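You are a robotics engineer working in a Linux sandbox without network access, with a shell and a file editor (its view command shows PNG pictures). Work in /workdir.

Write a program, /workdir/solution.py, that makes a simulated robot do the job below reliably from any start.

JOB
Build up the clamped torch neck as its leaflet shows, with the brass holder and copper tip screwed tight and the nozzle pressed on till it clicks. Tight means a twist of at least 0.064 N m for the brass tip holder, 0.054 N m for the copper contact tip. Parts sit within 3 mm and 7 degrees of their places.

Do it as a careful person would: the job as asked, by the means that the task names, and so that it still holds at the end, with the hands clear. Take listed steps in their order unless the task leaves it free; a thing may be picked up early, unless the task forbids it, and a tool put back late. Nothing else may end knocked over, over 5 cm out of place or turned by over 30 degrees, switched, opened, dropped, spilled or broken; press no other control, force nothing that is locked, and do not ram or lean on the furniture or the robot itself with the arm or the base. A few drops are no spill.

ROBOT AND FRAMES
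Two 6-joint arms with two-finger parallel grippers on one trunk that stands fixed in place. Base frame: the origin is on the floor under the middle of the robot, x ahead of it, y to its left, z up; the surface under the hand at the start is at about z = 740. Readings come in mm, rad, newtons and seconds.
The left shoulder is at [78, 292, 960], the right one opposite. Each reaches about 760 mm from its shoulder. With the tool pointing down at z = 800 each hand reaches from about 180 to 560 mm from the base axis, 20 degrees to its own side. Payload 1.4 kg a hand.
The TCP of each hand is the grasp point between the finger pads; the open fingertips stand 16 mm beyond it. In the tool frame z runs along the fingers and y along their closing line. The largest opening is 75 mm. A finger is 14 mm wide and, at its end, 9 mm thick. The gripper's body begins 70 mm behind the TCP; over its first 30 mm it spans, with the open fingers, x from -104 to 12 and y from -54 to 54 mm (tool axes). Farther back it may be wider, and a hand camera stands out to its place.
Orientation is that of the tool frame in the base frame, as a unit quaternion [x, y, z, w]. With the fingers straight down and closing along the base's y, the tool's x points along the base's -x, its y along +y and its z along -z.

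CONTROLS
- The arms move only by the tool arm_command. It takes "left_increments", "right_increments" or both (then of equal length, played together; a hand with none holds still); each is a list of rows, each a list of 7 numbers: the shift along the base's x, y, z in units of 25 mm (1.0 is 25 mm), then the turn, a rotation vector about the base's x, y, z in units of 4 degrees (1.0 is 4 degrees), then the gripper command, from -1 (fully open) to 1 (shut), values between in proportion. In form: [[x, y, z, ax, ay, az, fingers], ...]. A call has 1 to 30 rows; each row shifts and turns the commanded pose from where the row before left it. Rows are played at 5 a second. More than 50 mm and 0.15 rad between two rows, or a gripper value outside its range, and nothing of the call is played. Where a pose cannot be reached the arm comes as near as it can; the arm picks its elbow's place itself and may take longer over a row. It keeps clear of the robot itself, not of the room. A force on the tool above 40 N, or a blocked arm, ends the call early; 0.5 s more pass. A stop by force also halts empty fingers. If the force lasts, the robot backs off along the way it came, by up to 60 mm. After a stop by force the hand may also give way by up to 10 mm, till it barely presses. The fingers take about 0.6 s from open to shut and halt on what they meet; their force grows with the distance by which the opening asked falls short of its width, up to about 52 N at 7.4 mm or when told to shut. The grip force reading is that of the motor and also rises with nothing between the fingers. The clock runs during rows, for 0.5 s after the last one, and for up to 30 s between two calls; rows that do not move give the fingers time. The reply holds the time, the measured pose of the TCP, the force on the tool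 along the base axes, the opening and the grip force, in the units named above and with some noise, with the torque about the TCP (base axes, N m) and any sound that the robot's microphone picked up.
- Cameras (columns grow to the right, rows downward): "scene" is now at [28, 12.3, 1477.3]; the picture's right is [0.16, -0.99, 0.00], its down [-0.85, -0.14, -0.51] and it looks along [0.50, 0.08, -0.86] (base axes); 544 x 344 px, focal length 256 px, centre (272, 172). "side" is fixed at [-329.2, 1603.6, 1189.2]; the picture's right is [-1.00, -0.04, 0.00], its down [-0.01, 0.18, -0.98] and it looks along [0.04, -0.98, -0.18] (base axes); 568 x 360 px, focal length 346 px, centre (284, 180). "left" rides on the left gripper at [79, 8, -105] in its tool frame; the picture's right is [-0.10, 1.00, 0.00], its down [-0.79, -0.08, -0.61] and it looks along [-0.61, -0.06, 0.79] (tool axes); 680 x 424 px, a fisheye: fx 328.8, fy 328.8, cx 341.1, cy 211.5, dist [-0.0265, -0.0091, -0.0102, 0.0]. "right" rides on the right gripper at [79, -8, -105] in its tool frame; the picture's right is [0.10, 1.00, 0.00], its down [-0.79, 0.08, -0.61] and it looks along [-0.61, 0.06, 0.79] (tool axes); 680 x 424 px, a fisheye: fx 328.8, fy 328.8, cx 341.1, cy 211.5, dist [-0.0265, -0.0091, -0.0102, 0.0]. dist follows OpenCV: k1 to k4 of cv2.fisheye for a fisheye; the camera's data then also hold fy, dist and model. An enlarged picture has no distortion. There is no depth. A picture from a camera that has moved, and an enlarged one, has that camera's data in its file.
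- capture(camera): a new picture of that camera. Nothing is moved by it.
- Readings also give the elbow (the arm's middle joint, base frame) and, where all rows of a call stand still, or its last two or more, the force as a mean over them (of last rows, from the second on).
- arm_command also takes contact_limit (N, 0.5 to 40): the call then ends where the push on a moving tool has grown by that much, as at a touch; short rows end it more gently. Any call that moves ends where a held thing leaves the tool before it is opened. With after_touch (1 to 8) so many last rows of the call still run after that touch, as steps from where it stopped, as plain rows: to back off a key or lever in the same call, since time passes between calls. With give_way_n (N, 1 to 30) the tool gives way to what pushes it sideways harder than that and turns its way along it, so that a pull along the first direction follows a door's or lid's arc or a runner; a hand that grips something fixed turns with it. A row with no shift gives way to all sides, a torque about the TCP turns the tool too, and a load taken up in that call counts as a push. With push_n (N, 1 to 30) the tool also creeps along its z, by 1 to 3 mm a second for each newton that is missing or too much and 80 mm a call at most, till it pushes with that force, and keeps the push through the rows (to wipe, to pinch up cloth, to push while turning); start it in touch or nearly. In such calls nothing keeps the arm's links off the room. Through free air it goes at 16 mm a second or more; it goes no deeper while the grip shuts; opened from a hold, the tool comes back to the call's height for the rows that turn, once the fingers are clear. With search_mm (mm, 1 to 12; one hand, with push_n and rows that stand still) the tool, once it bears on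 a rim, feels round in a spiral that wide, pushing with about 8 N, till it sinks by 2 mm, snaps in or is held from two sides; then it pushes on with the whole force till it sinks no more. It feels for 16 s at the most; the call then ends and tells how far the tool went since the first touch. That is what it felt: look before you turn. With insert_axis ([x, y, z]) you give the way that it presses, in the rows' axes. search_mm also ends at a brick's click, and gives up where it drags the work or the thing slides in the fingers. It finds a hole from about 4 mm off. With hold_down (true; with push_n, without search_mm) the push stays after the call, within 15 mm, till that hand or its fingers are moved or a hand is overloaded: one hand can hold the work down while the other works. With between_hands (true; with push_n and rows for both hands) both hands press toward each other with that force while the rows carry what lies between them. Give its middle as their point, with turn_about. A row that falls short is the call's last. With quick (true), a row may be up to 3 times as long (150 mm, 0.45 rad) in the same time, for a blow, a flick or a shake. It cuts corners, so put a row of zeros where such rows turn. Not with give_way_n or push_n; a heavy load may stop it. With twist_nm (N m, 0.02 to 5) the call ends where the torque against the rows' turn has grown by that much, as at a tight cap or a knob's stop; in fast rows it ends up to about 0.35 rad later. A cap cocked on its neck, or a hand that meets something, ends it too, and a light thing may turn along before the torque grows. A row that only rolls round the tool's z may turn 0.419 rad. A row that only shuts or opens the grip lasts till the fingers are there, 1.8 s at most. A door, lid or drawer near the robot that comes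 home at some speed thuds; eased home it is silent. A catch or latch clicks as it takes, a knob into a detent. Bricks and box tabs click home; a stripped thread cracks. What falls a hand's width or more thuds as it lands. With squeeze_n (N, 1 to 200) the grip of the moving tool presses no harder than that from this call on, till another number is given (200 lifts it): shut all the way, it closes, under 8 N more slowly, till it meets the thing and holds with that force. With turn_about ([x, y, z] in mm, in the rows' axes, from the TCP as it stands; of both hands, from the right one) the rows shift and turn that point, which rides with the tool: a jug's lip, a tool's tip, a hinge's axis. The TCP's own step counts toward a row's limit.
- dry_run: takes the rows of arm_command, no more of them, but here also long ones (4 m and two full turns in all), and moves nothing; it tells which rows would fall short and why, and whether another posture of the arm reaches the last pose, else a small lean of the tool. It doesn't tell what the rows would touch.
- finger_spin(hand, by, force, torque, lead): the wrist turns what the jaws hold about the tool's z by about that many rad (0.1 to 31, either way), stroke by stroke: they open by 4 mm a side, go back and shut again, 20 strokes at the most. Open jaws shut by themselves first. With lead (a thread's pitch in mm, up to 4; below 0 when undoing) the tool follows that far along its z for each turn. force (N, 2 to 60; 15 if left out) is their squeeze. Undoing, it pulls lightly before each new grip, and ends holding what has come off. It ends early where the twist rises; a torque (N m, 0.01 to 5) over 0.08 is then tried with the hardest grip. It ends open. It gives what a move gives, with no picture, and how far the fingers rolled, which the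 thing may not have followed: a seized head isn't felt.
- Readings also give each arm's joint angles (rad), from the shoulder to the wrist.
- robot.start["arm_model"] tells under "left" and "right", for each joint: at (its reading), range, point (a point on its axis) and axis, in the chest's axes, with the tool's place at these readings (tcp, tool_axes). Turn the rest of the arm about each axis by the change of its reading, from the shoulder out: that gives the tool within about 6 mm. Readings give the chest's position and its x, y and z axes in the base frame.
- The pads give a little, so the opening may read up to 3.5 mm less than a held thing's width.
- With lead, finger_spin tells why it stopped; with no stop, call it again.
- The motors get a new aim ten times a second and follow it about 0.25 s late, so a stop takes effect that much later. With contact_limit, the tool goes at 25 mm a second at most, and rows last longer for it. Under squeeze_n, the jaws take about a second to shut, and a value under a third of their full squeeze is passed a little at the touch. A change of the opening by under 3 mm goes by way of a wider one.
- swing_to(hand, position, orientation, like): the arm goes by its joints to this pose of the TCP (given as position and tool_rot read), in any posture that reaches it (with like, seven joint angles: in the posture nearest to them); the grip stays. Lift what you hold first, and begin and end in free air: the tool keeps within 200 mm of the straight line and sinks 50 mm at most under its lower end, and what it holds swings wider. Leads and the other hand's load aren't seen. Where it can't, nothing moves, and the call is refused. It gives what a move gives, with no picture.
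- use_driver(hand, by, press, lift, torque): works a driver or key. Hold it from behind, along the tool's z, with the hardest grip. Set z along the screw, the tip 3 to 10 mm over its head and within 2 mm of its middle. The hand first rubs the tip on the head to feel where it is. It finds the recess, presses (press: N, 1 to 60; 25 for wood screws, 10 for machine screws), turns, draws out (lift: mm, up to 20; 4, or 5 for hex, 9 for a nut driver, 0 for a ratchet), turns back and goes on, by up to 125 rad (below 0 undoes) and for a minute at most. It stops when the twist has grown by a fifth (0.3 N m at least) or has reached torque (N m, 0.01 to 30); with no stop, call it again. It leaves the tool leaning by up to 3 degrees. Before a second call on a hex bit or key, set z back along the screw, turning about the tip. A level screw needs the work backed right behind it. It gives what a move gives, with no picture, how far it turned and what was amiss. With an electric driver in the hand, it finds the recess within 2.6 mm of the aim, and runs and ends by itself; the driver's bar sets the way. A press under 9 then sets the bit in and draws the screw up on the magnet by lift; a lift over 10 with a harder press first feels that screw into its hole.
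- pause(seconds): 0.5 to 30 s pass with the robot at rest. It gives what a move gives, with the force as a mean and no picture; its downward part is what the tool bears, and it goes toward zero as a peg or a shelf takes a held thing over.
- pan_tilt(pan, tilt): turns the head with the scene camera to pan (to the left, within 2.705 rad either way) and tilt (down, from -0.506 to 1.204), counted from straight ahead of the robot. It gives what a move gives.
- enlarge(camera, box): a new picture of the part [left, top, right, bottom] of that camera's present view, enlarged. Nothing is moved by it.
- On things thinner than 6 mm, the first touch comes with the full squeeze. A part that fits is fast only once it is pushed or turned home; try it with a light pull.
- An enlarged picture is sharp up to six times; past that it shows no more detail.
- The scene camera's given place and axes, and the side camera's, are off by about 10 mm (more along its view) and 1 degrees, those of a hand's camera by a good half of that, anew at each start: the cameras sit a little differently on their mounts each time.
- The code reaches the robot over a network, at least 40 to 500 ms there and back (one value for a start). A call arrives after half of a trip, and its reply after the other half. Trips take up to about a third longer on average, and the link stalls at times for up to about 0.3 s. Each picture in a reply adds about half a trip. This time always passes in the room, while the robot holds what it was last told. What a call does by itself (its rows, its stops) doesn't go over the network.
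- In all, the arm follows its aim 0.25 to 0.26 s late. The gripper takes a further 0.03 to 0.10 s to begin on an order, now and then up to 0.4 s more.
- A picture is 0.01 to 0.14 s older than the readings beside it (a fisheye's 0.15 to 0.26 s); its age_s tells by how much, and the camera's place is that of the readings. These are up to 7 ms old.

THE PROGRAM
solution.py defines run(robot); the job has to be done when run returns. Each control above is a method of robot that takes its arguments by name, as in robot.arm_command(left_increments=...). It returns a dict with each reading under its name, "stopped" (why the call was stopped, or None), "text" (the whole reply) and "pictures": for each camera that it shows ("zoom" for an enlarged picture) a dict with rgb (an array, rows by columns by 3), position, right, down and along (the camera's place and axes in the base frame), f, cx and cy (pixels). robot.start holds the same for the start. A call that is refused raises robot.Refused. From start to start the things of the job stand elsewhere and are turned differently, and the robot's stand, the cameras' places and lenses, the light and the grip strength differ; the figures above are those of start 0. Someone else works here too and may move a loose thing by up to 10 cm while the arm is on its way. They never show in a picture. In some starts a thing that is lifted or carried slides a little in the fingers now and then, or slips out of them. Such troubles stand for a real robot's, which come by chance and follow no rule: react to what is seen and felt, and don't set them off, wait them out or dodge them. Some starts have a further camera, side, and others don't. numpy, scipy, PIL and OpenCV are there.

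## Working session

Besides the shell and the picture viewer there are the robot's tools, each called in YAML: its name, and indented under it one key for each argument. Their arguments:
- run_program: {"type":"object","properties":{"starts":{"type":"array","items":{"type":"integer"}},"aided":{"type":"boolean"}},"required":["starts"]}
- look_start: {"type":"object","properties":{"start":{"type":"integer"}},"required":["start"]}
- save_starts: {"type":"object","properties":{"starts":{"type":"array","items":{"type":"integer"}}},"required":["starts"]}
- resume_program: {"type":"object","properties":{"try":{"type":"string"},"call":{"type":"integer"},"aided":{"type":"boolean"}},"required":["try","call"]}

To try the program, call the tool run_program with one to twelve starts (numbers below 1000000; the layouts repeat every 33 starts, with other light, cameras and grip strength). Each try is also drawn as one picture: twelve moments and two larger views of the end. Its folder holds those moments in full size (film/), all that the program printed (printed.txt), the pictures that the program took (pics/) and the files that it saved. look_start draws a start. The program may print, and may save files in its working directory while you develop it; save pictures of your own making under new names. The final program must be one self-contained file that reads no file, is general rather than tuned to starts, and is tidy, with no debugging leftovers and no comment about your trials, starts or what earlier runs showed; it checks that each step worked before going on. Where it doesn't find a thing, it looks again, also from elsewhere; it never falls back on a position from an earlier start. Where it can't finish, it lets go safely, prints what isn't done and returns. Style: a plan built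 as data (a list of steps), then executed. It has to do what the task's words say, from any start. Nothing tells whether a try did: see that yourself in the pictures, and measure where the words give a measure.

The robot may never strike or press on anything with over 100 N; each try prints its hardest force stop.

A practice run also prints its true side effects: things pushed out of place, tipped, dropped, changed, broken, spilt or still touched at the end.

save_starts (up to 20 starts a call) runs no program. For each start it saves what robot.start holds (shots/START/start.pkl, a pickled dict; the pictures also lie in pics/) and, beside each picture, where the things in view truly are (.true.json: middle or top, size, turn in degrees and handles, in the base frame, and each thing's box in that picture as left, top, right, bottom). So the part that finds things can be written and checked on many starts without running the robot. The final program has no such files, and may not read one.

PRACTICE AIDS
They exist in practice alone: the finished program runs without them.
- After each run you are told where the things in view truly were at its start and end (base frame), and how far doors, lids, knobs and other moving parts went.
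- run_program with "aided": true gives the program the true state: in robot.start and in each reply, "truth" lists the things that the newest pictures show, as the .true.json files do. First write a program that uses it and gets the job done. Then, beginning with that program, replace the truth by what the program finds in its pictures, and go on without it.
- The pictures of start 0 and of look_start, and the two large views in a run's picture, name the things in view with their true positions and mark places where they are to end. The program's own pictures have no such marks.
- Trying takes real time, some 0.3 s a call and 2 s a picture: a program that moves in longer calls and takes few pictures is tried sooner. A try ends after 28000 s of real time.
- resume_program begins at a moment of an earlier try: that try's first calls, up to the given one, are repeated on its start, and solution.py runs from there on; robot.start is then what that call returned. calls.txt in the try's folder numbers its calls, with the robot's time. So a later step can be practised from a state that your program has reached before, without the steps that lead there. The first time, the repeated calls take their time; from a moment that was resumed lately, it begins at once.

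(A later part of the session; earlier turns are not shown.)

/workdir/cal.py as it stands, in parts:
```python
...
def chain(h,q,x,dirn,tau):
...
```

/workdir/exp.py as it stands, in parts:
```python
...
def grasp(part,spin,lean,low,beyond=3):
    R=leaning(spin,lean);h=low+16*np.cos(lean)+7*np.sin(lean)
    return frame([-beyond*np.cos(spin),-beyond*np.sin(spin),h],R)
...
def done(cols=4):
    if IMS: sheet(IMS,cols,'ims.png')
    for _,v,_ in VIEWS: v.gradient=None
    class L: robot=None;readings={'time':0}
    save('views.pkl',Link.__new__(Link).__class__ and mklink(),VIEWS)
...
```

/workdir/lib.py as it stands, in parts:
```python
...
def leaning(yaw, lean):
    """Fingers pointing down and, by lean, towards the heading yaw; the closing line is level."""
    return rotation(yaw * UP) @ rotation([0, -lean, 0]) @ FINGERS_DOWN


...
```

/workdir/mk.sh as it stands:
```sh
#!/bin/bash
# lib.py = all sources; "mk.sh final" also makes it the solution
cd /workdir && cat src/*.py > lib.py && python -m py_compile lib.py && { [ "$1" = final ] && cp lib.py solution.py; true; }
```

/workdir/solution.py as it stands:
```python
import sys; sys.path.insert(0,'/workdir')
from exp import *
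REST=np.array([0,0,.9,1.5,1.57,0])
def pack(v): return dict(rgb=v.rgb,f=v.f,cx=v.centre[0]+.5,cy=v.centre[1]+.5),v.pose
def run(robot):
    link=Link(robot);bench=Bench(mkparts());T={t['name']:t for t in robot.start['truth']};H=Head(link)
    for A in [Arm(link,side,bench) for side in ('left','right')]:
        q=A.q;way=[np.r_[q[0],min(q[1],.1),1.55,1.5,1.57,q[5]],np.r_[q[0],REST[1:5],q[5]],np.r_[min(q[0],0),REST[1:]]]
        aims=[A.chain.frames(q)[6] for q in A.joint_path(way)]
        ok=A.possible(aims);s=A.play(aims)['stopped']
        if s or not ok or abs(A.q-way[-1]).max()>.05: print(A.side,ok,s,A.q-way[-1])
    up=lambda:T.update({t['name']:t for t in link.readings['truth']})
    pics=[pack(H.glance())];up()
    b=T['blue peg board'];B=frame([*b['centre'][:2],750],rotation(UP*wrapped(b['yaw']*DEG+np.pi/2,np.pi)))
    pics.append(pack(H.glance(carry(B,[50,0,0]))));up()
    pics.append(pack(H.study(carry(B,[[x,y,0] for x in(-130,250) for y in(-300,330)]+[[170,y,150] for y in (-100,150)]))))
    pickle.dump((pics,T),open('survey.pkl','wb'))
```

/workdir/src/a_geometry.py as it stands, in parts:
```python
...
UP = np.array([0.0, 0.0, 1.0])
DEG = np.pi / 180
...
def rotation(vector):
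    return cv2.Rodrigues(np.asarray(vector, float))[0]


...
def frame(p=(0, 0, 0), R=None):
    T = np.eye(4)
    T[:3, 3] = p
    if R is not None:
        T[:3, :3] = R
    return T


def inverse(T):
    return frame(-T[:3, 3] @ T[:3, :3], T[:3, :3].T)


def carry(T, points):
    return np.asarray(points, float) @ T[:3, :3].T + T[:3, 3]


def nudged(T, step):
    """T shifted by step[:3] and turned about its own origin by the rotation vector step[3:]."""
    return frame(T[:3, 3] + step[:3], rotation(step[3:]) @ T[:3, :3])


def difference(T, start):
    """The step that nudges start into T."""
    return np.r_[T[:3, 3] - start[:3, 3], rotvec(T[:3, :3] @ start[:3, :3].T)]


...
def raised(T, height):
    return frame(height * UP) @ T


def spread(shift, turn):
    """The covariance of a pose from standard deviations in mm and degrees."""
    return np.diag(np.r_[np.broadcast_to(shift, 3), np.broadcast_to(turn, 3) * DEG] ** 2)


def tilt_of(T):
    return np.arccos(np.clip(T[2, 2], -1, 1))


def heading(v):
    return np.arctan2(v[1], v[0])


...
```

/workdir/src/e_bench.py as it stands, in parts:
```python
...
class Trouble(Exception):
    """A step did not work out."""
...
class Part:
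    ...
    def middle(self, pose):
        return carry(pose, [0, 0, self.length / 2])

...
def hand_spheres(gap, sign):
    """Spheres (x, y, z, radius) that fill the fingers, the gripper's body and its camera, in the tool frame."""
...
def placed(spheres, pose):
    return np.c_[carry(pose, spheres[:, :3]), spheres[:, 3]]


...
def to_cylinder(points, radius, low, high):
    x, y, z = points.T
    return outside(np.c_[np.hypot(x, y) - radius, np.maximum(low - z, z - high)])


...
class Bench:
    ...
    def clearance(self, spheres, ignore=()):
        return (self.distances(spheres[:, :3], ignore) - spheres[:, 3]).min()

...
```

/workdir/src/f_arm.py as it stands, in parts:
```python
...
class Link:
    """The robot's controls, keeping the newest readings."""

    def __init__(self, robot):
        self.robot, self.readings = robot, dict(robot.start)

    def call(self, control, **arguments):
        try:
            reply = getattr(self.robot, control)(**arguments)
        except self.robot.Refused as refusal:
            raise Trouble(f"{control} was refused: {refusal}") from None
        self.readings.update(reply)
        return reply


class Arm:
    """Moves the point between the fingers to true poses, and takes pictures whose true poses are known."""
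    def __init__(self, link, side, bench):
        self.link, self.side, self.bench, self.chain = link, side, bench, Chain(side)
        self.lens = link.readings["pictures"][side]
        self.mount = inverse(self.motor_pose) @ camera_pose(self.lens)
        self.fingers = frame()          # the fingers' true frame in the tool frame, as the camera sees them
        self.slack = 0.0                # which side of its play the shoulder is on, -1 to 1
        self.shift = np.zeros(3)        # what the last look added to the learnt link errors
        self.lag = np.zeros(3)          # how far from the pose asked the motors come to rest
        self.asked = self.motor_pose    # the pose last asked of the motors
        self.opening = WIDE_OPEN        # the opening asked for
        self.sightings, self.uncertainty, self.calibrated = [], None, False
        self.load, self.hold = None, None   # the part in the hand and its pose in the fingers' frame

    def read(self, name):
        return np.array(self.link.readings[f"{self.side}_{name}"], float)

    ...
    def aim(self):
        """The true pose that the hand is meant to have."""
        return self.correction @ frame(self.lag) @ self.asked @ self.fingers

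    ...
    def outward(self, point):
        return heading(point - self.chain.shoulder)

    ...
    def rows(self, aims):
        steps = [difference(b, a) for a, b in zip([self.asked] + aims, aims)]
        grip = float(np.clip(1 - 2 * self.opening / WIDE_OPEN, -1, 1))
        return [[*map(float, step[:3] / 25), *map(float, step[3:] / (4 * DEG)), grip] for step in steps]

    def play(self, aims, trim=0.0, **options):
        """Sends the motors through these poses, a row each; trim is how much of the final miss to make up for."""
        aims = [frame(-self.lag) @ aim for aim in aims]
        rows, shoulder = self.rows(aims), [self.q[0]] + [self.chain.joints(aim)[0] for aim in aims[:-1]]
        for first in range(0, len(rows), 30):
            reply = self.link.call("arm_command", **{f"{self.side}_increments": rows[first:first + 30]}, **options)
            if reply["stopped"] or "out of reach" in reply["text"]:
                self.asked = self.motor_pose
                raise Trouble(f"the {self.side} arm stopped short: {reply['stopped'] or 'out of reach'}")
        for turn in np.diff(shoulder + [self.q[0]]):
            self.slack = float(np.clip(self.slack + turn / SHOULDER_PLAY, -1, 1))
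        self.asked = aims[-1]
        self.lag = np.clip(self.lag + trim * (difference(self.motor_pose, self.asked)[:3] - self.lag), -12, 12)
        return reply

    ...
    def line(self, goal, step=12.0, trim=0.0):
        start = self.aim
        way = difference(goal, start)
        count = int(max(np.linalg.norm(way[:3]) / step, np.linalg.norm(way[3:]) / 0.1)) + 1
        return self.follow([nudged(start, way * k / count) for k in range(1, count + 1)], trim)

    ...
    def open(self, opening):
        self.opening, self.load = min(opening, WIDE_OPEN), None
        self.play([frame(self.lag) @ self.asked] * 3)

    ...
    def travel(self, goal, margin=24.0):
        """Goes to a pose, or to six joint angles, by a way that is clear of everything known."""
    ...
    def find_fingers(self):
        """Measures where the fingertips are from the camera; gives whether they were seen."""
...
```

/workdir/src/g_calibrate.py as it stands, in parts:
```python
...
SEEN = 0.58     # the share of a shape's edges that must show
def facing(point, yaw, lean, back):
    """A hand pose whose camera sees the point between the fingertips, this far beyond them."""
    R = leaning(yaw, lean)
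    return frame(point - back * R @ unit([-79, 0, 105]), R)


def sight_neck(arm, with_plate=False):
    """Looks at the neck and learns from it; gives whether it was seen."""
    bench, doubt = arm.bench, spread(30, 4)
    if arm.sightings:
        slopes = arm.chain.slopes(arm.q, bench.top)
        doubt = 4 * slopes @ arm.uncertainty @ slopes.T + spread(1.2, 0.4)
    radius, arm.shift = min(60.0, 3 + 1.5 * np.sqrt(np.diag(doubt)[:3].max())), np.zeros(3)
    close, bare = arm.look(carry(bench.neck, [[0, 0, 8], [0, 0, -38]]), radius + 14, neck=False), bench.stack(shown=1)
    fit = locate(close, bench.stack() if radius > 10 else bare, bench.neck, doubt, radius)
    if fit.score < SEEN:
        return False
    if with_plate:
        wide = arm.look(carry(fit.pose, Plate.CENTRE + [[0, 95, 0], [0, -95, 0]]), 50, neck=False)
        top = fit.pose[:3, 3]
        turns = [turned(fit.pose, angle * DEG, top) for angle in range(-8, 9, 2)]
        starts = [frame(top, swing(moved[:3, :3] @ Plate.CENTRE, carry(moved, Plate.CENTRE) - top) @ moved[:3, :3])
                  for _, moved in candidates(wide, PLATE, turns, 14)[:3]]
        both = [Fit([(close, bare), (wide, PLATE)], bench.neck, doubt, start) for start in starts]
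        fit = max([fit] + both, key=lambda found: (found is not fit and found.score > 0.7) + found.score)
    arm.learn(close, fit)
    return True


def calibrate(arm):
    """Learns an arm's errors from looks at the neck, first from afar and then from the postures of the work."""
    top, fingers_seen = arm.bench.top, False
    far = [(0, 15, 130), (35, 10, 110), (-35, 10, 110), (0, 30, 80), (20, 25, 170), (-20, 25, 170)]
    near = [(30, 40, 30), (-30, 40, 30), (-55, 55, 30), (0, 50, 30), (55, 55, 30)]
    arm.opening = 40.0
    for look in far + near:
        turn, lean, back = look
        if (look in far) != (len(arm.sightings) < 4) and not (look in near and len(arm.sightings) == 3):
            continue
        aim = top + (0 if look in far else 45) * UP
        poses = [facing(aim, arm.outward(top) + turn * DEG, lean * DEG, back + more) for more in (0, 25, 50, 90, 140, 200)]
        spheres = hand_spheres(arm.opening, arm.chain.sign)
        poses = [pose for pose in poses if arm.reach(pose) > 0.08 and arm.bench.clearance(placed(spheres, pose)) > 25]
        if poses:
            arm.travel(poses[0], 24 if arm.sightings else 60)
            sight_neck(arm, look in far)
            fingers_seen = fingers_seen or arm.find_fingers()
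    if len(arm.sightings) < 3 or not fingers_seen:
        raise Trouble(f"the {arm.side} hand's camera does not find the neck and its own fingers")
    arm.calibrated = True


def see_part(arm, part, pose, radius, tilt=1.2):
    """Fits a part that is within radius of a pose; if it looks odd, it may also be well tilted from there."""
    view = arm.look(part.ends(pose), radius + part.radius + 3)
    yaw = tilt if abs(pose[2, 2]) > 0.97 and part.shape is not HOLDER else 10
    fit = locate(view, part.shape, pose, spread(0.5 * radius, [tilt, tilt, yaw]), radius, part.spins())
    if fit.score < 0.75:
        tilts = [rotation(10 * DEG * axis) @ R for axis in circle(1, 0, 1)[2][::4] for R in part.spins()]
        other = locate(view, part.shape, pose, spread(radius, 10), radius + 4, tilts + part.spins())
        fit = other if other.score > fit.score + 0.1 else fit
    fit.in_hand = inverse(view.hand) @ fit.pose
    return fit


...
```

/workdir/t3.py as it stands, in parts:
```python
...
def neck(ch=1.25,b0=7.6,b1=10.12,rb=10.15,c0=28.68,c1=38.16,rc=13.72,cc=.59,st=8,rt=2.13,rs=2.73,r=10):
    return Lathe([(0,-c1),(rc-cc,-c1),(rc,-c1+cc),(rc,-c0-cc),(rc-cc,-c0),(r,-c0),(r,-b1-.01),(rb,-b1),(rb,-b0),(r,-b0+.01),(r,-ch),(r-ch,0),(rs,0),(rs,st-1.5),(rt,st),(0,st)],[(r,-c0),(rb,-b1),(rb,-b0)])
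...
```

View /workdir/start0/pics/000_scene.png

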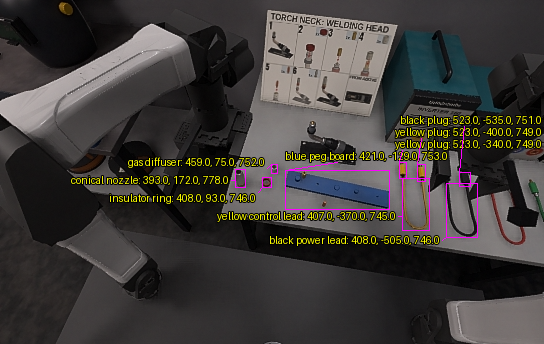

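```bash
cd /workdir && ./mk.sh && ls runs/026_start0 runs/026_start0/* | head -50 && cat runs/026_start0/printed.txt | head -60 && cat runs/027_start0/printed.txt | head -50; cat runs/020_start0/printed.txt | head -40
```

```text
runs/026_start0/calls.txt
runs/026_start0/film.png
runs/026_start0/ims.png
runs/026_start0/printed.txt
runs/026_start0/solution.py
runs/026_start0/views.pkl

runs/026_start0:
calls.txt
film
film.png
ims.png
pics
printed.txt
solution.py
views.pkl

runs/026_start0/film:
00_552s.png
01_582s.png
02_616s.png
03_652s.png
04_687s.png
05_725s.png
06_725s.png
07_764s.png
08_806s.png
09_848s.png
10_894s.png
11_907s.png

runs/026_start0/pics:
532_zoom.json
532_zoom.png
538_zoom.json
538_zoom.png
543_zoom.json
543_zoom.png
548_zoom.json
548_zoom.png
553_zoom.json
553_zoom.png
559_zoom.json
559_zoom.png
564_zoom.json
564_zoom.png
582_zoom.json
582_zoom.png
589_zoom.json
589_zoom.png
0 0 [-0.47  0.77 -0.49] [-0.53  1.46 -9.67 -0.1  -0.93] IN [-2.2 -0.8 -0.3]   out 2.3 slid [0.7 0.5] 0.84
2 0 [-0.79 -0.12 -2.9 ] [ 1.98  2.   -8.3   0.12 -1.22] IN [-1.8 -1.8 -0.8]   out 1.0 slid [0.  0.1] 0.84
-2 0 [1.44 1.72 1.01] [-1.48  1.17 -9.75 -0.67 -1.14] IN [-3.  -1.8 -2. ]   out 2.2 slid [0.1 0.1] 0.82
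0 1.5 [ 0.97 -0.54 -1.2 ] [-1.01  3.3  -8.79 -0.05 -1.13] IN [-3.3 -0.6 -1.7]   out 2.5 slid [0. 0.] 0.85
0 -1.5 [ 0.14  2.1  -0.09] [-0.5  -0.62 -8.97 -0.2  -1.26] IN [-3.4 -0.6 -0.6]   out 2.8 slid [0.  0.1] 0.83
3.5 0 [-0.66 -0.88 -3.03] [ 2.06  2.16 -9.13  0.52 -1.11] IN [-3.  -2.2 -1. ]   out 0.8 slid [0. 0.] 0.82
[-1.17  1.25 10.61  0.9  -1.08]
6 [-1.09 -0.6   4.87  1.12 -1.17] [0.1 0.6 0.4]  
3 [-0.97  1.25  0.83  1.   -1.1 ] [ 1.6  1.3 -0.7]  
0 [-0.67 -0.15 -1.29  0.88 -1.11] [0.  1.4 1. ]  
-3 [ 0.17  1.67 -3.76  0.7  -1.24] [0.5 0.3 0.3]  
-6 [ 0.27  0.41 -5.16  0.76 -1.19] [-1.5  0.2  1.7]  
-8 [ 0.02  1.66 -6.81  0.77 -1.16] [-4.4 -2.2  2.1]  
-10 [ 0.4   0.91 -8.23  0.59 -1.25] [-1.9 -0.3  3.4]  
-12 [ 0.27  0.98 -9.89  0.77 -1.14] [0.  0.8 4.4]  
-14 [  0.53   1.41 -10.85   0.59  -1.26] [-3.5 -1.7  5.5]  
-16 [  0.14   1.25 -11.64   0.48  -1.23] [-3.5 -1.5  7. ]  
-18 [  0.08   1.06 -12.62   0.48  -1.23] [-3.5 -0.8  9.6]  
-20 [  0.09   1.13 -13.4    0.48  -1.23] [-4.9 -2.9 11.2]  
-22 [  0.15   1.79 -14.09   0.35  -1.15] [-6.3 -3.8 12.5]  
-24 [  0.13   1.35 -17.31   0.48  -1.23] [-4.9 -2.2  9.5]  ['heard: snap']
hold change [ 0.03  0.01 -0.03 -0.01  0.03  0.02] score 0.95 314 mid [557.04 -23.04 904.66] tilt [ 1.02 -0.88] truth ([556.0, -26.0, 906.0], 156.0, 1, [867.0, 944.0])
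[  0.22   1.13 -15.75   0.62  -1.28] [-5.8 -2.6 -0.7]
noz [-1.06  3.34  1.19  0.73  1.44  0.  ] 0.8170779948777113 ([556.0, -25.0, 905.0], 156.0, 1, [867.0, 944.0])
neck [-1.5   2.77  0.75  0.11  0.14 -0.  ] 0.72 97
noz [ 0.39 -0.09  1.75  1.05  0.73  0.  ] 0.7752245674477442 ([556.0, -25.0, 905.0], 156.0, 1, [867.0, 944.0])
neck [ 0.7   0.67  0.56  0.01 -0.07 -0.  ] 0.89 84
noz [-0.39 -0.69  0.85  1.15  1.15  0.  ] 0.8325289079617715 ([556.0, -25.0, 905.0], 156.0, 1, [867.0, 944.0])
neck [-0.81 -0.69  0.11 -0.01  0.23  0.  ] 0.78 91
SAVED views.pkl time 0
0 0.0384375 0.004843434969594151 [ 0.05  0.06 -0.01  0.04  0.06  0.02  0.05  0.07  0.04  0.03  0.05  0.04  0.01  0.05  0.06 -0.01  0.06  0.05  0.02  0.03 -0.01  0.08  0.02 -0.01 -0.01  0.08  0.03  0.08
  0.04  0.06  0.03  0.07]
1 0.1365625 0.010304062599513237 [0.13 0.03 0.12 0.04 0.16 0.17 0.03 0.19 0.14 0.07 0.17 0.11 0.16 0.18 0.05 0.21 0.2  0.18 0.16 0.22 0.18 0.21 0.02 0.14 0.12 0.14 0.17 0.2  0.13 0.17 0.04 0.13]
[-1.89  1.12  4.6   0.13 -0.11] [-1.6 -1.4  4.9]
0 [-2.28 -0.29  4.02] [-5.  -3.9  1.5] [0.12 0.06 0.03] 11.1 51.6 [] ([556.0, -25.0, 899.0], -91.0, 0, [886.0, 912.0]) 118.5
1 [-1.25  0.34  1.77] [-5.6 -4.1  0.2] [ 0.04 -0.07  0.06] 11.7 10.3 [] ([556.0, -25.0, 899.0], -150.0, 0, [886.0, 912.0]) 128.3
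2 [-0.78  0.1   1.78] [-4.9 -2.5  0. ] [ 0.05 -0.05  0.03] 11.9 11.7 [] ([556.0, -25.0, 899.0], 150.0, 0, [886.0, 912.0]) 138.6
3 [-0.63 -0.19  1.08] [-4.3 -3.1 -0.5] [ 0.09 -0.04  0.05] 11.8 12.6 [] ([556.0, -25.0, 899.0], 90.0, 0, [886.0, 912.0]) 148.6
4 [-1.05 -0.33  1.36] [-2.3 -3.   0. ] [0.04 0.   0.08] 11.4 11.6 [] ([556.0, -25.0, 898.0], 30.0, 0, [885.0, 911.0]) 158.5
5 [-0.56 -0.93  1.18] [-8.  -5.3 -0.4] [ 0.07 -0.15  0.05] 11.7 13.0 [] ([556.0, -25.0, 898.0], -30.0, 0, [885.0, 911.0]) 168.6
6 [-0.85  0.1   0.46] [-6.  -4.6 -0.9] [0.07 0.   0.05] 11.6 12.4 [] ([556.0, -25.0, 898.0], -90.0, 0, [885.0, 911.0]) 178.7
7 [-0.7   0.28  0.47] [-4.9 -4.4 -0.4] [ 0.11 -0.03  0.04] 11.6 12.9 [] ([556.0, -25.0, 898.0], -150.0, 0, [885.0, 911.0]) 188.7
8 [-0.71 -0.03  0.65] [-7.3 -5.4  0.6] [ 0.11 -0.12  0.07] 11.6 13.0 [] ([556.0, -25.0, 898.0], 150.0, 0, [885.0, 911.0]) 198.6
9 [-0.37  0.39  0.27] [-4.  -3.9  0.6] [-0.02  0.06  0.04] 11.4 13.4 [] ([556.0, -25.0, 898.0], 90.0, 0, [885.0, 911.0]) 208.5
10 [-0.39  0.06  0.4 ] [-6.3 -5.3 -1. ] [ 0.07 -0.13  0.06] 11.4 12.8 [] ([556.0, -25.0, 897.0], 30.0, 0, [884.0, 910.0]) 218.5
11 [-0.54 -0.1  -1.11] [-6.9 -5.2 -0.5] [ 0.05 -0.1   0.05] 11.7 11.4 [] ([556.0, -25.0, 897.0], -30.0, 0, [884.0, 910.0]) 228.3
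12 [-0.93 -0.01 -0.12] [4.6 3.7 2.8] [-0.05  0.15  0.  ] 11.5 12.6 [] ([556.0, -25.0, 897.0], -90.0, 0, [884.0, 910.0]) 238.3
13 [-0.84  0.4  -0.46] [-7.4 -5.4 -0.2] [0.06 0.03 0.02] 11.5 11.7 [] ([556.0, -25.0, 897.0], -150.0, 0, [884.0, 910.0]) 248.3
14 [-0.73  0.46 -1.33] [-5.6 -5.2 -0.1] [ 0.04 -0.01  0.08] 11.7 12.8 [] ([556.0, -25.0, 897.0], 150.0, 0, [884.0, 910.0]) 258.4
15 [-1.07 -0.12 -1.77] [-5.5 -4.1  0. ] [ 0.05 -0.06  0.09] 11.7 12.4 [] ([556.0, -25.0, 897.0], 90.0, 0, [884.0, 910.0]) 268.4
16 [-0.47  0.29 -1.27] [-3.9 -4.4  0.1] [0.02 0.03 0.07] 11.5 12.7 [] ([556.0, -25.0, 896.0], 30.0, 0, [883.0, 909.0]) 278.5
17 [-0.35  0.04 -0.89] [-6.6 -4.1  0.1] [ 0.06 -0.06  0.12] 11.7 13.7 [] ([556.0, -25.0, 896.0], -28.0, 0, [883.0, 909.0]) 288.2
18 [-1.09 -0.36 -1.06] [-1.9 -0.7  0.6] [-0.01 -0.02  0.04] 11.3 14.1 [] ([556.0, -25.0, 896.0], -31.0, 0, [883.0, 909.0]) 298.9
19 [ 0.2  -0.09  0.18] [-3.1 -2.2 -0.9] [0.   0.01 0.08] 11.8 14.1 [] ([556.0, -25.0, 896.0], -31.0, 0, [883.0, 909.0]) 309.4
20 [-0.59  0.31 -1.33] [-6.7 -5.8 -0.6] [ 0.07 -0.13  0.05] 11.6 14.8 [] ([556.0, -25.0, 896.0], -31.0, 0, [883.0, 909.0]) 319.6
21 [-0.62  0.32 -0.79] [-3.3 -2.7  0.3] [ 0.   -0.07  0.  ] 11.4 14.4 [] ([556.0, -25.0, 896.0], -31.0, 0, [883.0, 909.0]) 330.0
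```

```bash
cd /workdir && for r in 019 020 021 024 025 026 027; do echo "== $r"; cat runs/${r}_start0/solution.py | tail -n +3; done; cat runs/025_start0/printed.txt | cut -c1-170 | head -50
```

```text
== 019
def run(robot):
  try:
    link,bench,A,B=load('/workdir/runs/018_start0/s2.pkl',robot)
    ring,holder=bench.parts[:2]
    keys=[(-3,6,15),(-3,-1,15),(-.7,-2.5,15),(.5,-4,14),(.5,-6,7),(.4,-8,3),(0,-14,0)]
    A.line(at(A,*keys[0]),3);A.follow(path(A,keys));print(foot(A))
    A.line(at(A,0,-27.5,0),3);print(foot(A),A.read('force'))
    A.open(45);ring.pose=raised(bench.neck,-28.1);ring.mounted=True;A.load=None
    A.line(A.pose@frame([0,0,-30]));
    v,f=see(A,ring,ring.pose,spread(1.5,2),3);print('ring',dd(f.pose,ring.pose),f.score,tr(link,ring));sight(A)
    pick(A,holder,45*DEG,9,60)
    A.travel(at(A,0,25,0,30*DEG));sight(A);see_hold(A)
    A.line(at(A,-1,13,10,30*DEG));sight(A);see_hold(A)
    save('s3.pkl',link,bench,A,B)
    keys=[(-1,13,10),(-1,7.5,10),(.3,6.3,8),(0,5.5,0)]
    A.follow(path(A,keys,30*DEG));print(foot(A),A.read('force'))
    for z in (4,2,0):
        A.line(at(A,0,z,0,30*DEG),1);print(z,foot(A),A.read('force'),link.readings['stopped']);see_hold(A)
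  finally: done(5)
== 020
def extra(link): return [l for l in link.readings['text'].split('\n') if not l.startswith(('time','left','right_','chest','head','right joints','truth'))]
def run(robot):
  try:
    link,bench,A,B=load('/workdir/runs/019_start0/s3.pkl',robot)
    ring,holder=bench.parts[:2]
    keys=[(-1,13,10),(-1,7.5,10),(.3,6.3,8),(0,5.5,0),(0,2,0)]
    A.follow(path(A,keys,30*DEG));print(foot(A),A.read('force'))
    z=3.
    for k in range(22):
        A.follow([at(A,0,z-1.2,0,a*DEG) for a in np.linspace(30,-30,11)[1:]])
        print(k,foot(A)[:3],A.read('force'),A.read('wrist_torque'),A.gap,A.read('grasp_force'),extra(link),end=' ')
        A.open(22);z=max(z-.17,0.5)
        v=A.look(carry(bench.neck,[[0,0,26],[0,0,-10]]),8);print(tr(link,holder),link.readings['time'])
        if k%3==0: IMS.append(v.rgb[::-1,::-1])
        A.follow([at(A,0,z,0,a*DEG) for a in np.linspace(-30,30,11)[1:]])
        A.shut(15)
  finally: done(4)
== 021
def run(robot):
  try:
    link,bench,A,B=load('/workdir/runs/019_start0/s3.pkl',robot)
    ring,holder=bench.parts[:2]
    A.aim=A.motor_pose;A.opening=22;A.load=None;z=.5
    holder.pose=frame(bench.neck[:3,3],rotation(UP*30*DEG))
    for sq in (8,8,15,25,60):
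        A.follow([at(A,0,z,0,a*DEG) for a in np.linspace(-30,30,11)[1:]])
        A.shut(sq);rows=[]
        for a in np.linspace(30,-30,13)[1:]:
            A.follow([at(A,0,z,0,(a+2.5)*DEG),at(A,0,z,0,a*DEG)])
            rows.append((A.read('wrist_torque')[2],A.gap,A.read('grasp_force'),dd(A.motor_pose,A.aim)[5]))
            if extra(link): print(a,extra(link))
        print(sq);print(np.array(rows).T)
        A.open(22)
        v,f=see(A,holder,holder.pose,spread(1.5,[1,1,10]),3);print(dd(f.pose,holder.pose),f.score,tr(link,holder))
  finally: done(4)
== 024
def run(robot):
  try:
    link,bench,A,B=load('/workdir/runs/022_start0/s4.pkl',robot)
    ring,holder,diff,tip,noz=bench.parts
    A.aim=nudged(A.aim,np.r_[0,0,2.,0,0,0])
    see_hold(A)
    keys=[(-3.5,4,15),(-3.5,-1.5,15),(-.5,-3,15),(1.5,-4,14),(1,-6.5,6),(.3,-9,1)]
    capture(A,keys,26,[(0,0),(2,0),(-2,0),(0,1),(0,-1),(0,2),(0,-2),(-3.5,0),(3.5,0)],-5)
    for k in range(3):
        e,b=attempt(A,keys+[(0,-13,0)],26);print(b)
        if b[2]<18: break
    else: return
    A.line(at(A,0,.5,0),3);print(foot(A),A.read('force'))
    A.open(36);diff.pose=bench.neck.copy();diff.mounted=True;A.load=None
    A.line(A.pose@frame([0,0,-35]))
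    v,f=see(A,diff,diff.pose,spread(1.5,2),3);print('diff',dd(f.pose,diff.pose),f.score,tr(link,diff));sight(A)
    pick(A,tip,45*DEG,11,60)
    A.travel(at(A,0,42,0));sight(A);see_hold(A)
    A.line(at(A,0,31,0));sight(A);see_hold(A)
    save('s5.pkl',link,bench,A,B)
    keys=[(-2,3,0),(-2,-1,0),(1.5,-2,0),(.5,-3,0),(0,-4,0)]
    capture(A,keys,26,[(0,0),(2,0),(-2,0),(0,1),(0,-1),(0,2),(0,-2)],-2.2)
  finally: done(6)
== 025
def run(robot):
  try:
    link,bench,A,B=load('/workdir/runs/024_start0/s5.pkl',robot)
    ring,holder,diff,tip,noz=bench.parts
    A.aim=nudged(A.aim,np.r_[0,0,-2.,0,0,0])
    keys=[(-2,3,0),(-2,-1,0),(1.5,-2,0),(.5,-3,0),(0,-6,0)]
    e,b=attempt(A,keys,26,turn=0);print(e,b)
    z=21.;a0=0
    tip.pose=raised(bench.neck,21)
    for k in range(18):
        A.follow([at(A,0,z-.8,0,a*DEG) for a in np.linspace(a0,-40,14)[1:]]);a0=40
        print(k,foot(A)[:3],A.read('force'),A.read('wrist_torque')[2],A.gap,extra(link) or '',end=' ')
        A.open(22);z=max(z-.22,18.3);A.load=None
        v,f=see(A,tip,tip.pose,spread(1.5,1),3,k%4==0);tip.pose=frame(f.pose[:3,3])
        v2=A.look(carry(bench.neck,[[0,0,26],[0,0,-38]]),6);v2.blockers=[x for x in v2.blockers if x[0] is not NECK];g=locate(v2,NECK,bench.neck,spread(1.2,.5),4)
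        print((f.pose-g.pose)[:3,3],round(f.score,2),round(g.score,2),tr(link,tip)[1::2])
        A.follow([at(A,0,z,0,a*DEG) for a in np.linspace(-40,40,14)[1:]])
        if k<17: A.shut(60)
    tip.pose=raised(bench.neck,18);tip.mounted=True
    A.line(A.pose@frame([0,0,-35]))
    pick(A,noz,45*DEG,16,60)
    A.travel(at(A,0,62,0));sight(A);see_hold(A)
    A.line(at(A,0,35,0),4);sight(A);see_hold(A)
    save('s6.pkl',link,bench,A,B)
  finally: done(6)
== 026
def run(robot):
  try:
    link,bench,A,B=load('/workdir/runs/025_start0/s6.pkl',robot)
    ring,holder,diff,tip,noz=bench.parts
    A.aim=nudged(A.aim,np.r_[0,0,-3.,0,0,0])
    keys=[(-2.5,4,10),(-2.5,-1.2,10),(-.5,-2.5,10),(1.5,-3.5,9),(1,-6.5,4),(.3,-9,1)]
    capture(A,keys,24,[(0,0),(2,0),(-2,0),(0,1.5),(0,-1.5),(3.5,0)],-5)
    for k in range(3):
        e,b=attempt(A,keys+[(0,-13,0)],24);print(b)
        if b[2]<16: break
    else: return
    for z in [6,3,0,-3]+list(range(-6,-44,-2)):
        A.line(at(A,0,z,0),1);print(z,foot(A),A.read('force'),link.readings['stopped'] or '',extra(link) or '')
        if extra(link) or link.readings['stopped'] or A.read('force')[2]>25: break
    see_hold(A)
    A.line(at(A,0,-16,0),3);print(foot(A),A.read('force'))
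    A.open(45);noz.pose=raised(bench.neck,-16);noz.mounted=True;A.load=None
    A.line(A.pose@frame([0,0,-35]))
    for turn in (0,40,-40):
        A.travel(facing(bench.neck[:3,3]+10*UP,outward(A,bench.neck[:3,3])+turn*DEG,45*DEG,50))
        v,f=see(A,noz,noz.pose,spread(1.5,2),3);print('noz',dd(f.pose,noz.pose),f.score,tr(link,noz));sight(A)
  finally: done(4)
== 027
def run(robot):
    link,bench,A,B=load('/workdir/runs/024_start0/s5.pkl',robot)
    A.aim=A.motor_pose;A.opening=22;res={0:[],1:[]}
    for k in range(8):
        A.follow([at(A,0,18.5,0,a*DEG) for a in np.linspace(-40 if k==0 else -30,35,14)[1:]])
        if k%2: A.shut(60)
        for a in np.linspace(35,-30,9)[1:]:
            A.follow([at(A,0,18.5,0,(a+d)*DEG) for d in (4,0)]);res[k%2].append(A.read('wrist_torque')[2])
        A.open(22)
    for k in res: print(k,np.mean(res[k]),np.std(res[k])/np.sqrt(len(res[k])),np.array(res[k]))
[-0.81 -0.51 -1.55] [-1.17  1.13 21.38  0.66 -0.17]
0 [-0.57  0.96 21.1 ] [-1.6 -0.8  2.1] 0.01 8.2  [-0.05 -0.02 21.27] 0.97 0.89 (-10.0, [904.0, 938.0])
1 [-0.59  1.39 18.02] [8.1 6.  0.7] 0.08 8.9  [-0.08  0.01 20.99] 0.98 0.87 (-89.0, [904.0, 938.0])
2 [-0.32  0.61 18.63] [-4.6 -3.  -0.2] 0.05 8.6  [-0.03 -0.02 20.77] 0.98 0.88 (-167.0, [904.0, 938.0])
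3 [-0.21  0.68 18.67] [-6.9 -6.6 -1.5] 0.08 8.2  [-0.29  0.04 20.7 ] 0.98 0.85 (114.0, [904.0, 938.0])
4 [ 0.24  0.85 16.47] [-4.8 -4.2  0. ] 0.05 8.6  [-0.25  0.   20.42] 0.97 0.86 (35.0, [903.0, 937.0])
5 [-0.25  0.37 17.63] [-7.3 -5.7 -1.3] 0.02 7.8  [ 0.05 -0.07 20.07] 0.98 0.88 (-44.0, [903.0, 937.0])
6 [ 0.31  0.19 16.86] [5.1 3.7 0.1] 0.08 8.7  [-0.35  0.11 20.13] 0.98 0.83 (-123.0, [903.0, 937.0])
7 [-0.23  0.44 16.04] [-4.4 -3.7  0.6] 0.09 8.5  [-0.38 -0.02 19.81] 0.98 0.85 (158.0, [903.0, 937.0])
8 [ 0.04  0.29 16.96] [-7.7 -5.5 -0.5] 0.04 7.9  [-0.24 -0.01 19.47] 0.98 0.87 (79.0, [903.0, 937.0])
9 [ 0.1   0.06 16.62] [4.3 2.9 0.1] 0.16 8.3  [-0.04 -0.05 19.24] 0.98 0.84 (1.0, [902.0, 936.0])
10 [-0.42 -0.1  16.38] [-6.3 -5.1 -1.7] 0.06 8.4  [-0.15  0.02 19.08] 0.93 0.85 (-77.0, [902.0, 936.0])
11 [ 1.24 -0.79 15.84] [2.6 2.4 0.5] 0.01 8.1  [-0.38  0.03 18.95] 0.95 0.82 (-156.0, [902.0, 936.0])
12 [ 0.1  -0.53 15.84] [-5.8 -3.6 -0.7] 0.11 8.3  [-0.4   0.05 18.75] 0.99 0.83 (126.0, [902.0, 936.0])
13 [-0.01 -1.13 16.72] [6.1 5.  3.1] 0.1 8.6  [-0.08 -0.09 18.38] 0.98 0.85 (48.0, [901.0, 935.0])
14 [ 0.92 -0.13 15.93] [-7.9 -6.4 -1.3] 0.1 7.8  [-0.05  0.   18.37] 0.94 0.83 (29.0, [901.0, 935.0])
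15 [ 0.97 -0.24 15.68] [-4.9 -4.9 -0.8] 0.1 8.0  [-0.16  0.08 18.53] 0.93 0.84 (29.0, [901.0, 935.0])
16 [ 1.05 -0.6  15.29] [-6.4 -4.9  0. ] 0.14 7.9  [-0.13 -0.01 18.3 ] 0.96 0.84 (29.0, [901.0, 935.0])
17 [ 1.66 -1.83 15.93] [-7.  -5.  -0.6] 0.04 8.0  [-0.06  0.05 18.42] 0.93 0.83 (29.0, [901.0, 935.0])
grasp (np.float64(16.52132034355966), np.float64(0.4222644478641988)) [390.33 170.64 772.26] z[36.1  18.39] yaw -153.0
seen [-1.77  0.65  1.28  0.76 -0.48 -0.36] 0.848339784961339
grasp (np.float64(17.802427974769806), np.float64(0.4212509114788495)) [388.55 171.31 773.54] z[36.21 18.17] yaw -153.4
seen [-2.46  1.4  -0.44  0.6  -0.39  0.01] 0.8428077658551704
miss [ 0.36  0.91 -0.08  0.8   1.17  0.23]
miss [ 1.01 -0.59 -0.56 -0.14 -0.04 -0.34]
gap 26.1 52.1 [ 0.  -2.2  0.6] [-1.24  0.28 -1.57 -0.32  0.02 -0.03]
hold change [-1.51 -1.19  0.09  0.25  0.19 -0.26] score 0.8 369 mid [388.39 174.99 779.57] tilt [0.16 0.53] truth ([392.0, 174.0, 778.0], 147.0, 1, [740.0, 816.0])
hold change [-0.16 -0.1   0.18 -0.02 -0.31 -0.17] score 0.82 372 mid [388.43 172.5  793.85] tilt [0.7  0.64] truth ([390.0, 172.0, 792.0], 147.0, 1, [753.0, 830.0])
neck [-0.1   1.4   1.07  0.07  0.02 -0.  ] 0.84 190
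hold change [ 0.22  0.12 -0.2  -0.18  0.5   0.11] score 0.8 372 mid [556.02 -24.72 979.3 ] tilt [2.39 0.03] truth ([555.0, -27.0, 978.0], 149.0, 2, [939.0, 1016.0])
neck [-0.43  1.16  0.8   0.12 -0.05 -0.  ] 0.85 257
hold change [ 0.03  0.01 -0.03 -0.09  0.05 -0.07] score 0.8 372 mid [556.63 -24.06 952.7 ] tilt [ 1.98 -0.22] truth ([556.0, -26.0, 951.0], 149.0, 2, [913.0, 990.0])
SAVED s6.pkl time 802.2
SAVED views.pkl time 0
```

```bash
cd /workdir && python - <<'E'
import re
p='src/f_arm.py';s=open(p).read()
s=s.replace('''        self.lag = np.zeros(3)          # how far from the pose asked the motors come to rest
        self.asked = self.motor_pose    # the pose last asked of the motors
''','''        self.asked = self.motor_pose    # where the motors come to rest under the last command, if nothing hinders them
''')
s=s.replace("self.correction @ frame(self.lag) @ self.asked @ self.fingers","self.correction @ self.asked @ self.fingers")
s=s.replace('''        aims = [frame(-self.lag) @ aim for aim in aims]
''','')
s=s.replace('''        self.asked = aims[-1]
        self.lag = np.clip(self.lag + trim * (difference(self.motor_pose, self.asked)[:3] - self.lag), -12, 12)
''','''        self.asked = nudged(aims[-1], trim * difference(self.motor_pose, aims[-1]))
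''')
s=s.replace("[frame(self.lag) @ self.asked]","[self.asked]")
s=s.replace('''        self.robot, self.readings = robot, dict(robot.start)
''','''        self.robot, self.readings, self.heard = robot, dict(robot.start), ""
''').replace('''        self.readings.update(reply)
''','''        self.readings.update(reply)
        self.heard += "".join(line for line in reply["text"].splitlines() if line.startswith("heard"))
''').replace("keeping the newest readings.","keeping the newest readings and the sounds heard.")
open(p,'w').write(s)

p='src/g_calibrate.py';s=open(p).read()
a=s.index("def calibrate(arm)");b=s.index("def see_part")
s=s[:a]+'''def face(arm, point, turn, lean, back, margin=24.0):
    """Brings the hand to where its camera sees a point, or further back if need be; gives whether it could."""
    spheres = hand_spheres(arm.opening, arm.chain.sign)
    for more in (0, 25, 50, 90, 140, 200):
        pose = facing(point, arm.outward(point) + turn * DEG, lean * DEG, back + more)
        if arm.reach(pose) > 0.08 and arm.bench.clearance(placed(spheres, pose)) > 25:
            arm.travel(pose, margin)
            return True
    return False


def calibrate(arm):
    """Learns an arm's errors from looks at the neck, first from afar and then from the postures of the work."""
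    top, fingers_seen, arm.opening = arm.bench.top, False, 40.0
    for look in ((0, 15, 130), (35, 10, 110), (-35, 10, 110), (0, 30, 80), (20, 25, 170), (-20, 25, 170)):
        if len(arm.sightings) < 4 and face(arm, top, *look, 24 if arm.sightings else 60):
            sight_neck(arm, with_plate=True)
    if len(arm.sightings) < 2:
        raise Trouble(f"the {arm.side} hand's camera does not find the neck")
    for look in ((30, 40, 30), (-30, 40, 30), (-55, 55, 30), (0, 50, 30), (55, 55, 30)):
        if face(arm, top + 45 * UP, *look):
            sight_neck(arm)
            fingers_seen = fingers_seen or arm.find_fingers()
    if not fingers_seen:
        raise Trouble(f"the {arm.side} hand's camera does not find its own fingers")
    arm.calibrated = True


'''+s[b:]
s=s.replace('''    if fit.score < SEEN:
        raise Trouble(f"the {part.name} is not where it was")
''','''    if fit.score < SEEN:
        part.pose = None
        raise Trouble(f"the {part.name} is not where it was")
''')
s+='''

def sight_mounted(arm, part):
    """Looks at a part on the neck, from other sides too if need be; gives the height of its foot over the neck."""
    for turn in (None, 0, 35, -35):
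        if turn is not None:
            arm.line(backed(arm.aim, 25))
            face(arm, part.middle(part.pose), turn, 40, 70)
        if sight_neck(arm):
            fit = see_part(arm, part, part.pose, 4)
            offset = fit.pose[:3, 3] - arm.bench.top
            if fit.score > SEEN and np.hypot(*offset[:2]) < 3 and tilt_of(fit.pose) < 10 * DEG:
                part.pose = fit.pose
                return offset[2]
    part.pose, part.mounted = None, False
    raise Trouble(f"the {part.name} is not on the neck")
'''
open(p,'w').write(s)

p='src/a_geometry.py';s=open(p).read()
s=s.replace('''def spread(shift''','''def backed(T, distance):
    return T @ frame(-distance * UP)


def spread(shift''')
open(p,'w').write(s)
E
cat > src/j_grasp.py <<'E'


# ---------------------------------------------------------------- choosing how to grip and where to set down

FINGERTIP = np.array([[7, 0, 16], [-5, 0, 16]])
WORKING_LEANS = (45, 38, 30, 20, 52, 60)
OTHER_LEANS = (10, 0, -15, -30, -45, -60, 75, 90, 105, 120, 135)


@dataclass
class Grasp:
    """A hand's pose on a part that rests on the bench."""
    cost: float
    foot: np.ndarray
    hand: np.ndarray
    hover: np.ndarray
    opening: float


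def grip(spin, lean, low, bite=12.0):
    """The fingers in a part's frame: low is their tips' height over its foot, bite their reach past its axis."""
    R = leaning(0, lean)
    tips = FINGERTIP @ R.T
    return frame(R=rotation(spin * UP)) @ frame([bite - tips[:, 0].max(), 0, low - tips[:, 2].min()], R)


def purchase(part, hand):
    """How many mm of a part's length lie well between the pads."""
    x, _, z = carry(inverse(hand), np.arange(*part.band)[:, None] * UP).T
    return np.clip(np.min([7 - x, 16 - z, 0.7 * (21 + x - z), z + 12], 0) / 2.5, 0, 1).sum()


def poised(hold, foot):
    """The hand pose that has its part's foot in this frame, the fingers leaning towards the frame's x."""
    hand = inverse(hold)
    return foot @ frame(R=rotation((np.pi / 2 - heading(hand[:3, 1])) * UP)) @ hand


def stance(arm, part, hold):
    """The frame on the neck's top, x ahead of the hand, in which a held part goes on best; and the reach to spare."""
    bench, spheres, found = arm.bench, hand_spheres(30, arm.chain.sign), []
    steepest = rotation([0, -max(key[2] for key in part.way) * DEG, 0])
    feet = [frame((bench.summit + 20) * UP), frame(part.mouth * UP, steepest), frame(part.loose * UP)]
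    for turn in (0, 15, -15, 30, -30, 45, -45):
        base = frame(bench.top, rotation((arm.outward(bench.top) + turn * DEG) * UP))
        hands = [poised(hold, base @ foot) for foot in feet]
        room = min(bench.clearance(placed(spheres[spheres[:, 2] < -40], hand)) for hand in hands)
        found.append((min(arm.reach(*hands), 0.25, (room - 6) / 50) - abs(turn) / 1500, base))
    return max(found, key=lambda item: item[0])


def weigh(arm, part, foot, hand):
    """What it costs to come to a hand pose on a resting part, and to lift it; None if that cannot be done."""
    bench, hover = arm.bench, backed(hand, 30)
    while to_cylinder(carry(inverse(foot) @ hover, FINGERTIP), part.radius, 0, part.length).min() < 16:
        hover = backed(hover, 6)
    reach = arm.reach(hand, hover, raised(hand, 35))
    if reach < 0.06:
        return None

    def room(gap, poses, ignore=()):
        spheres = hand_spheres(gap, arm.chain.sign)
        spheres[:, 3] += 0.05 * np.linalg.norm(spheres[:, :3] - 14 * UP, axis=1)
        return bench.clearance(np.vstack([placed(spheres, pose) for pose in poses]), ignore)

    if room(part.width, [raised(hand, lift) for lift in (0, 15, 35)], [part.shape]) < 0:
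        return None
    found = []
    for opening in 2 * part.radius + np.array([14, 10, 7]):
        if room(opening, [hand]) >= 0:
            spare = room(opening, [raised(hand, 4), backed(hand, 10), backed(hand, 20), hover])
            cost = 20 * max(0, 0.3 - reach) + 2 * max(0, 4 - spare) + np.inf * (spare < 0 or 0)
            found += [Grasp(cost, foot, hand, hover, opening)] * int(spare >= 0)
    return min(found, key=lambda grasp: grasp.cost, default=None)
E
```

```text
(no output)
```

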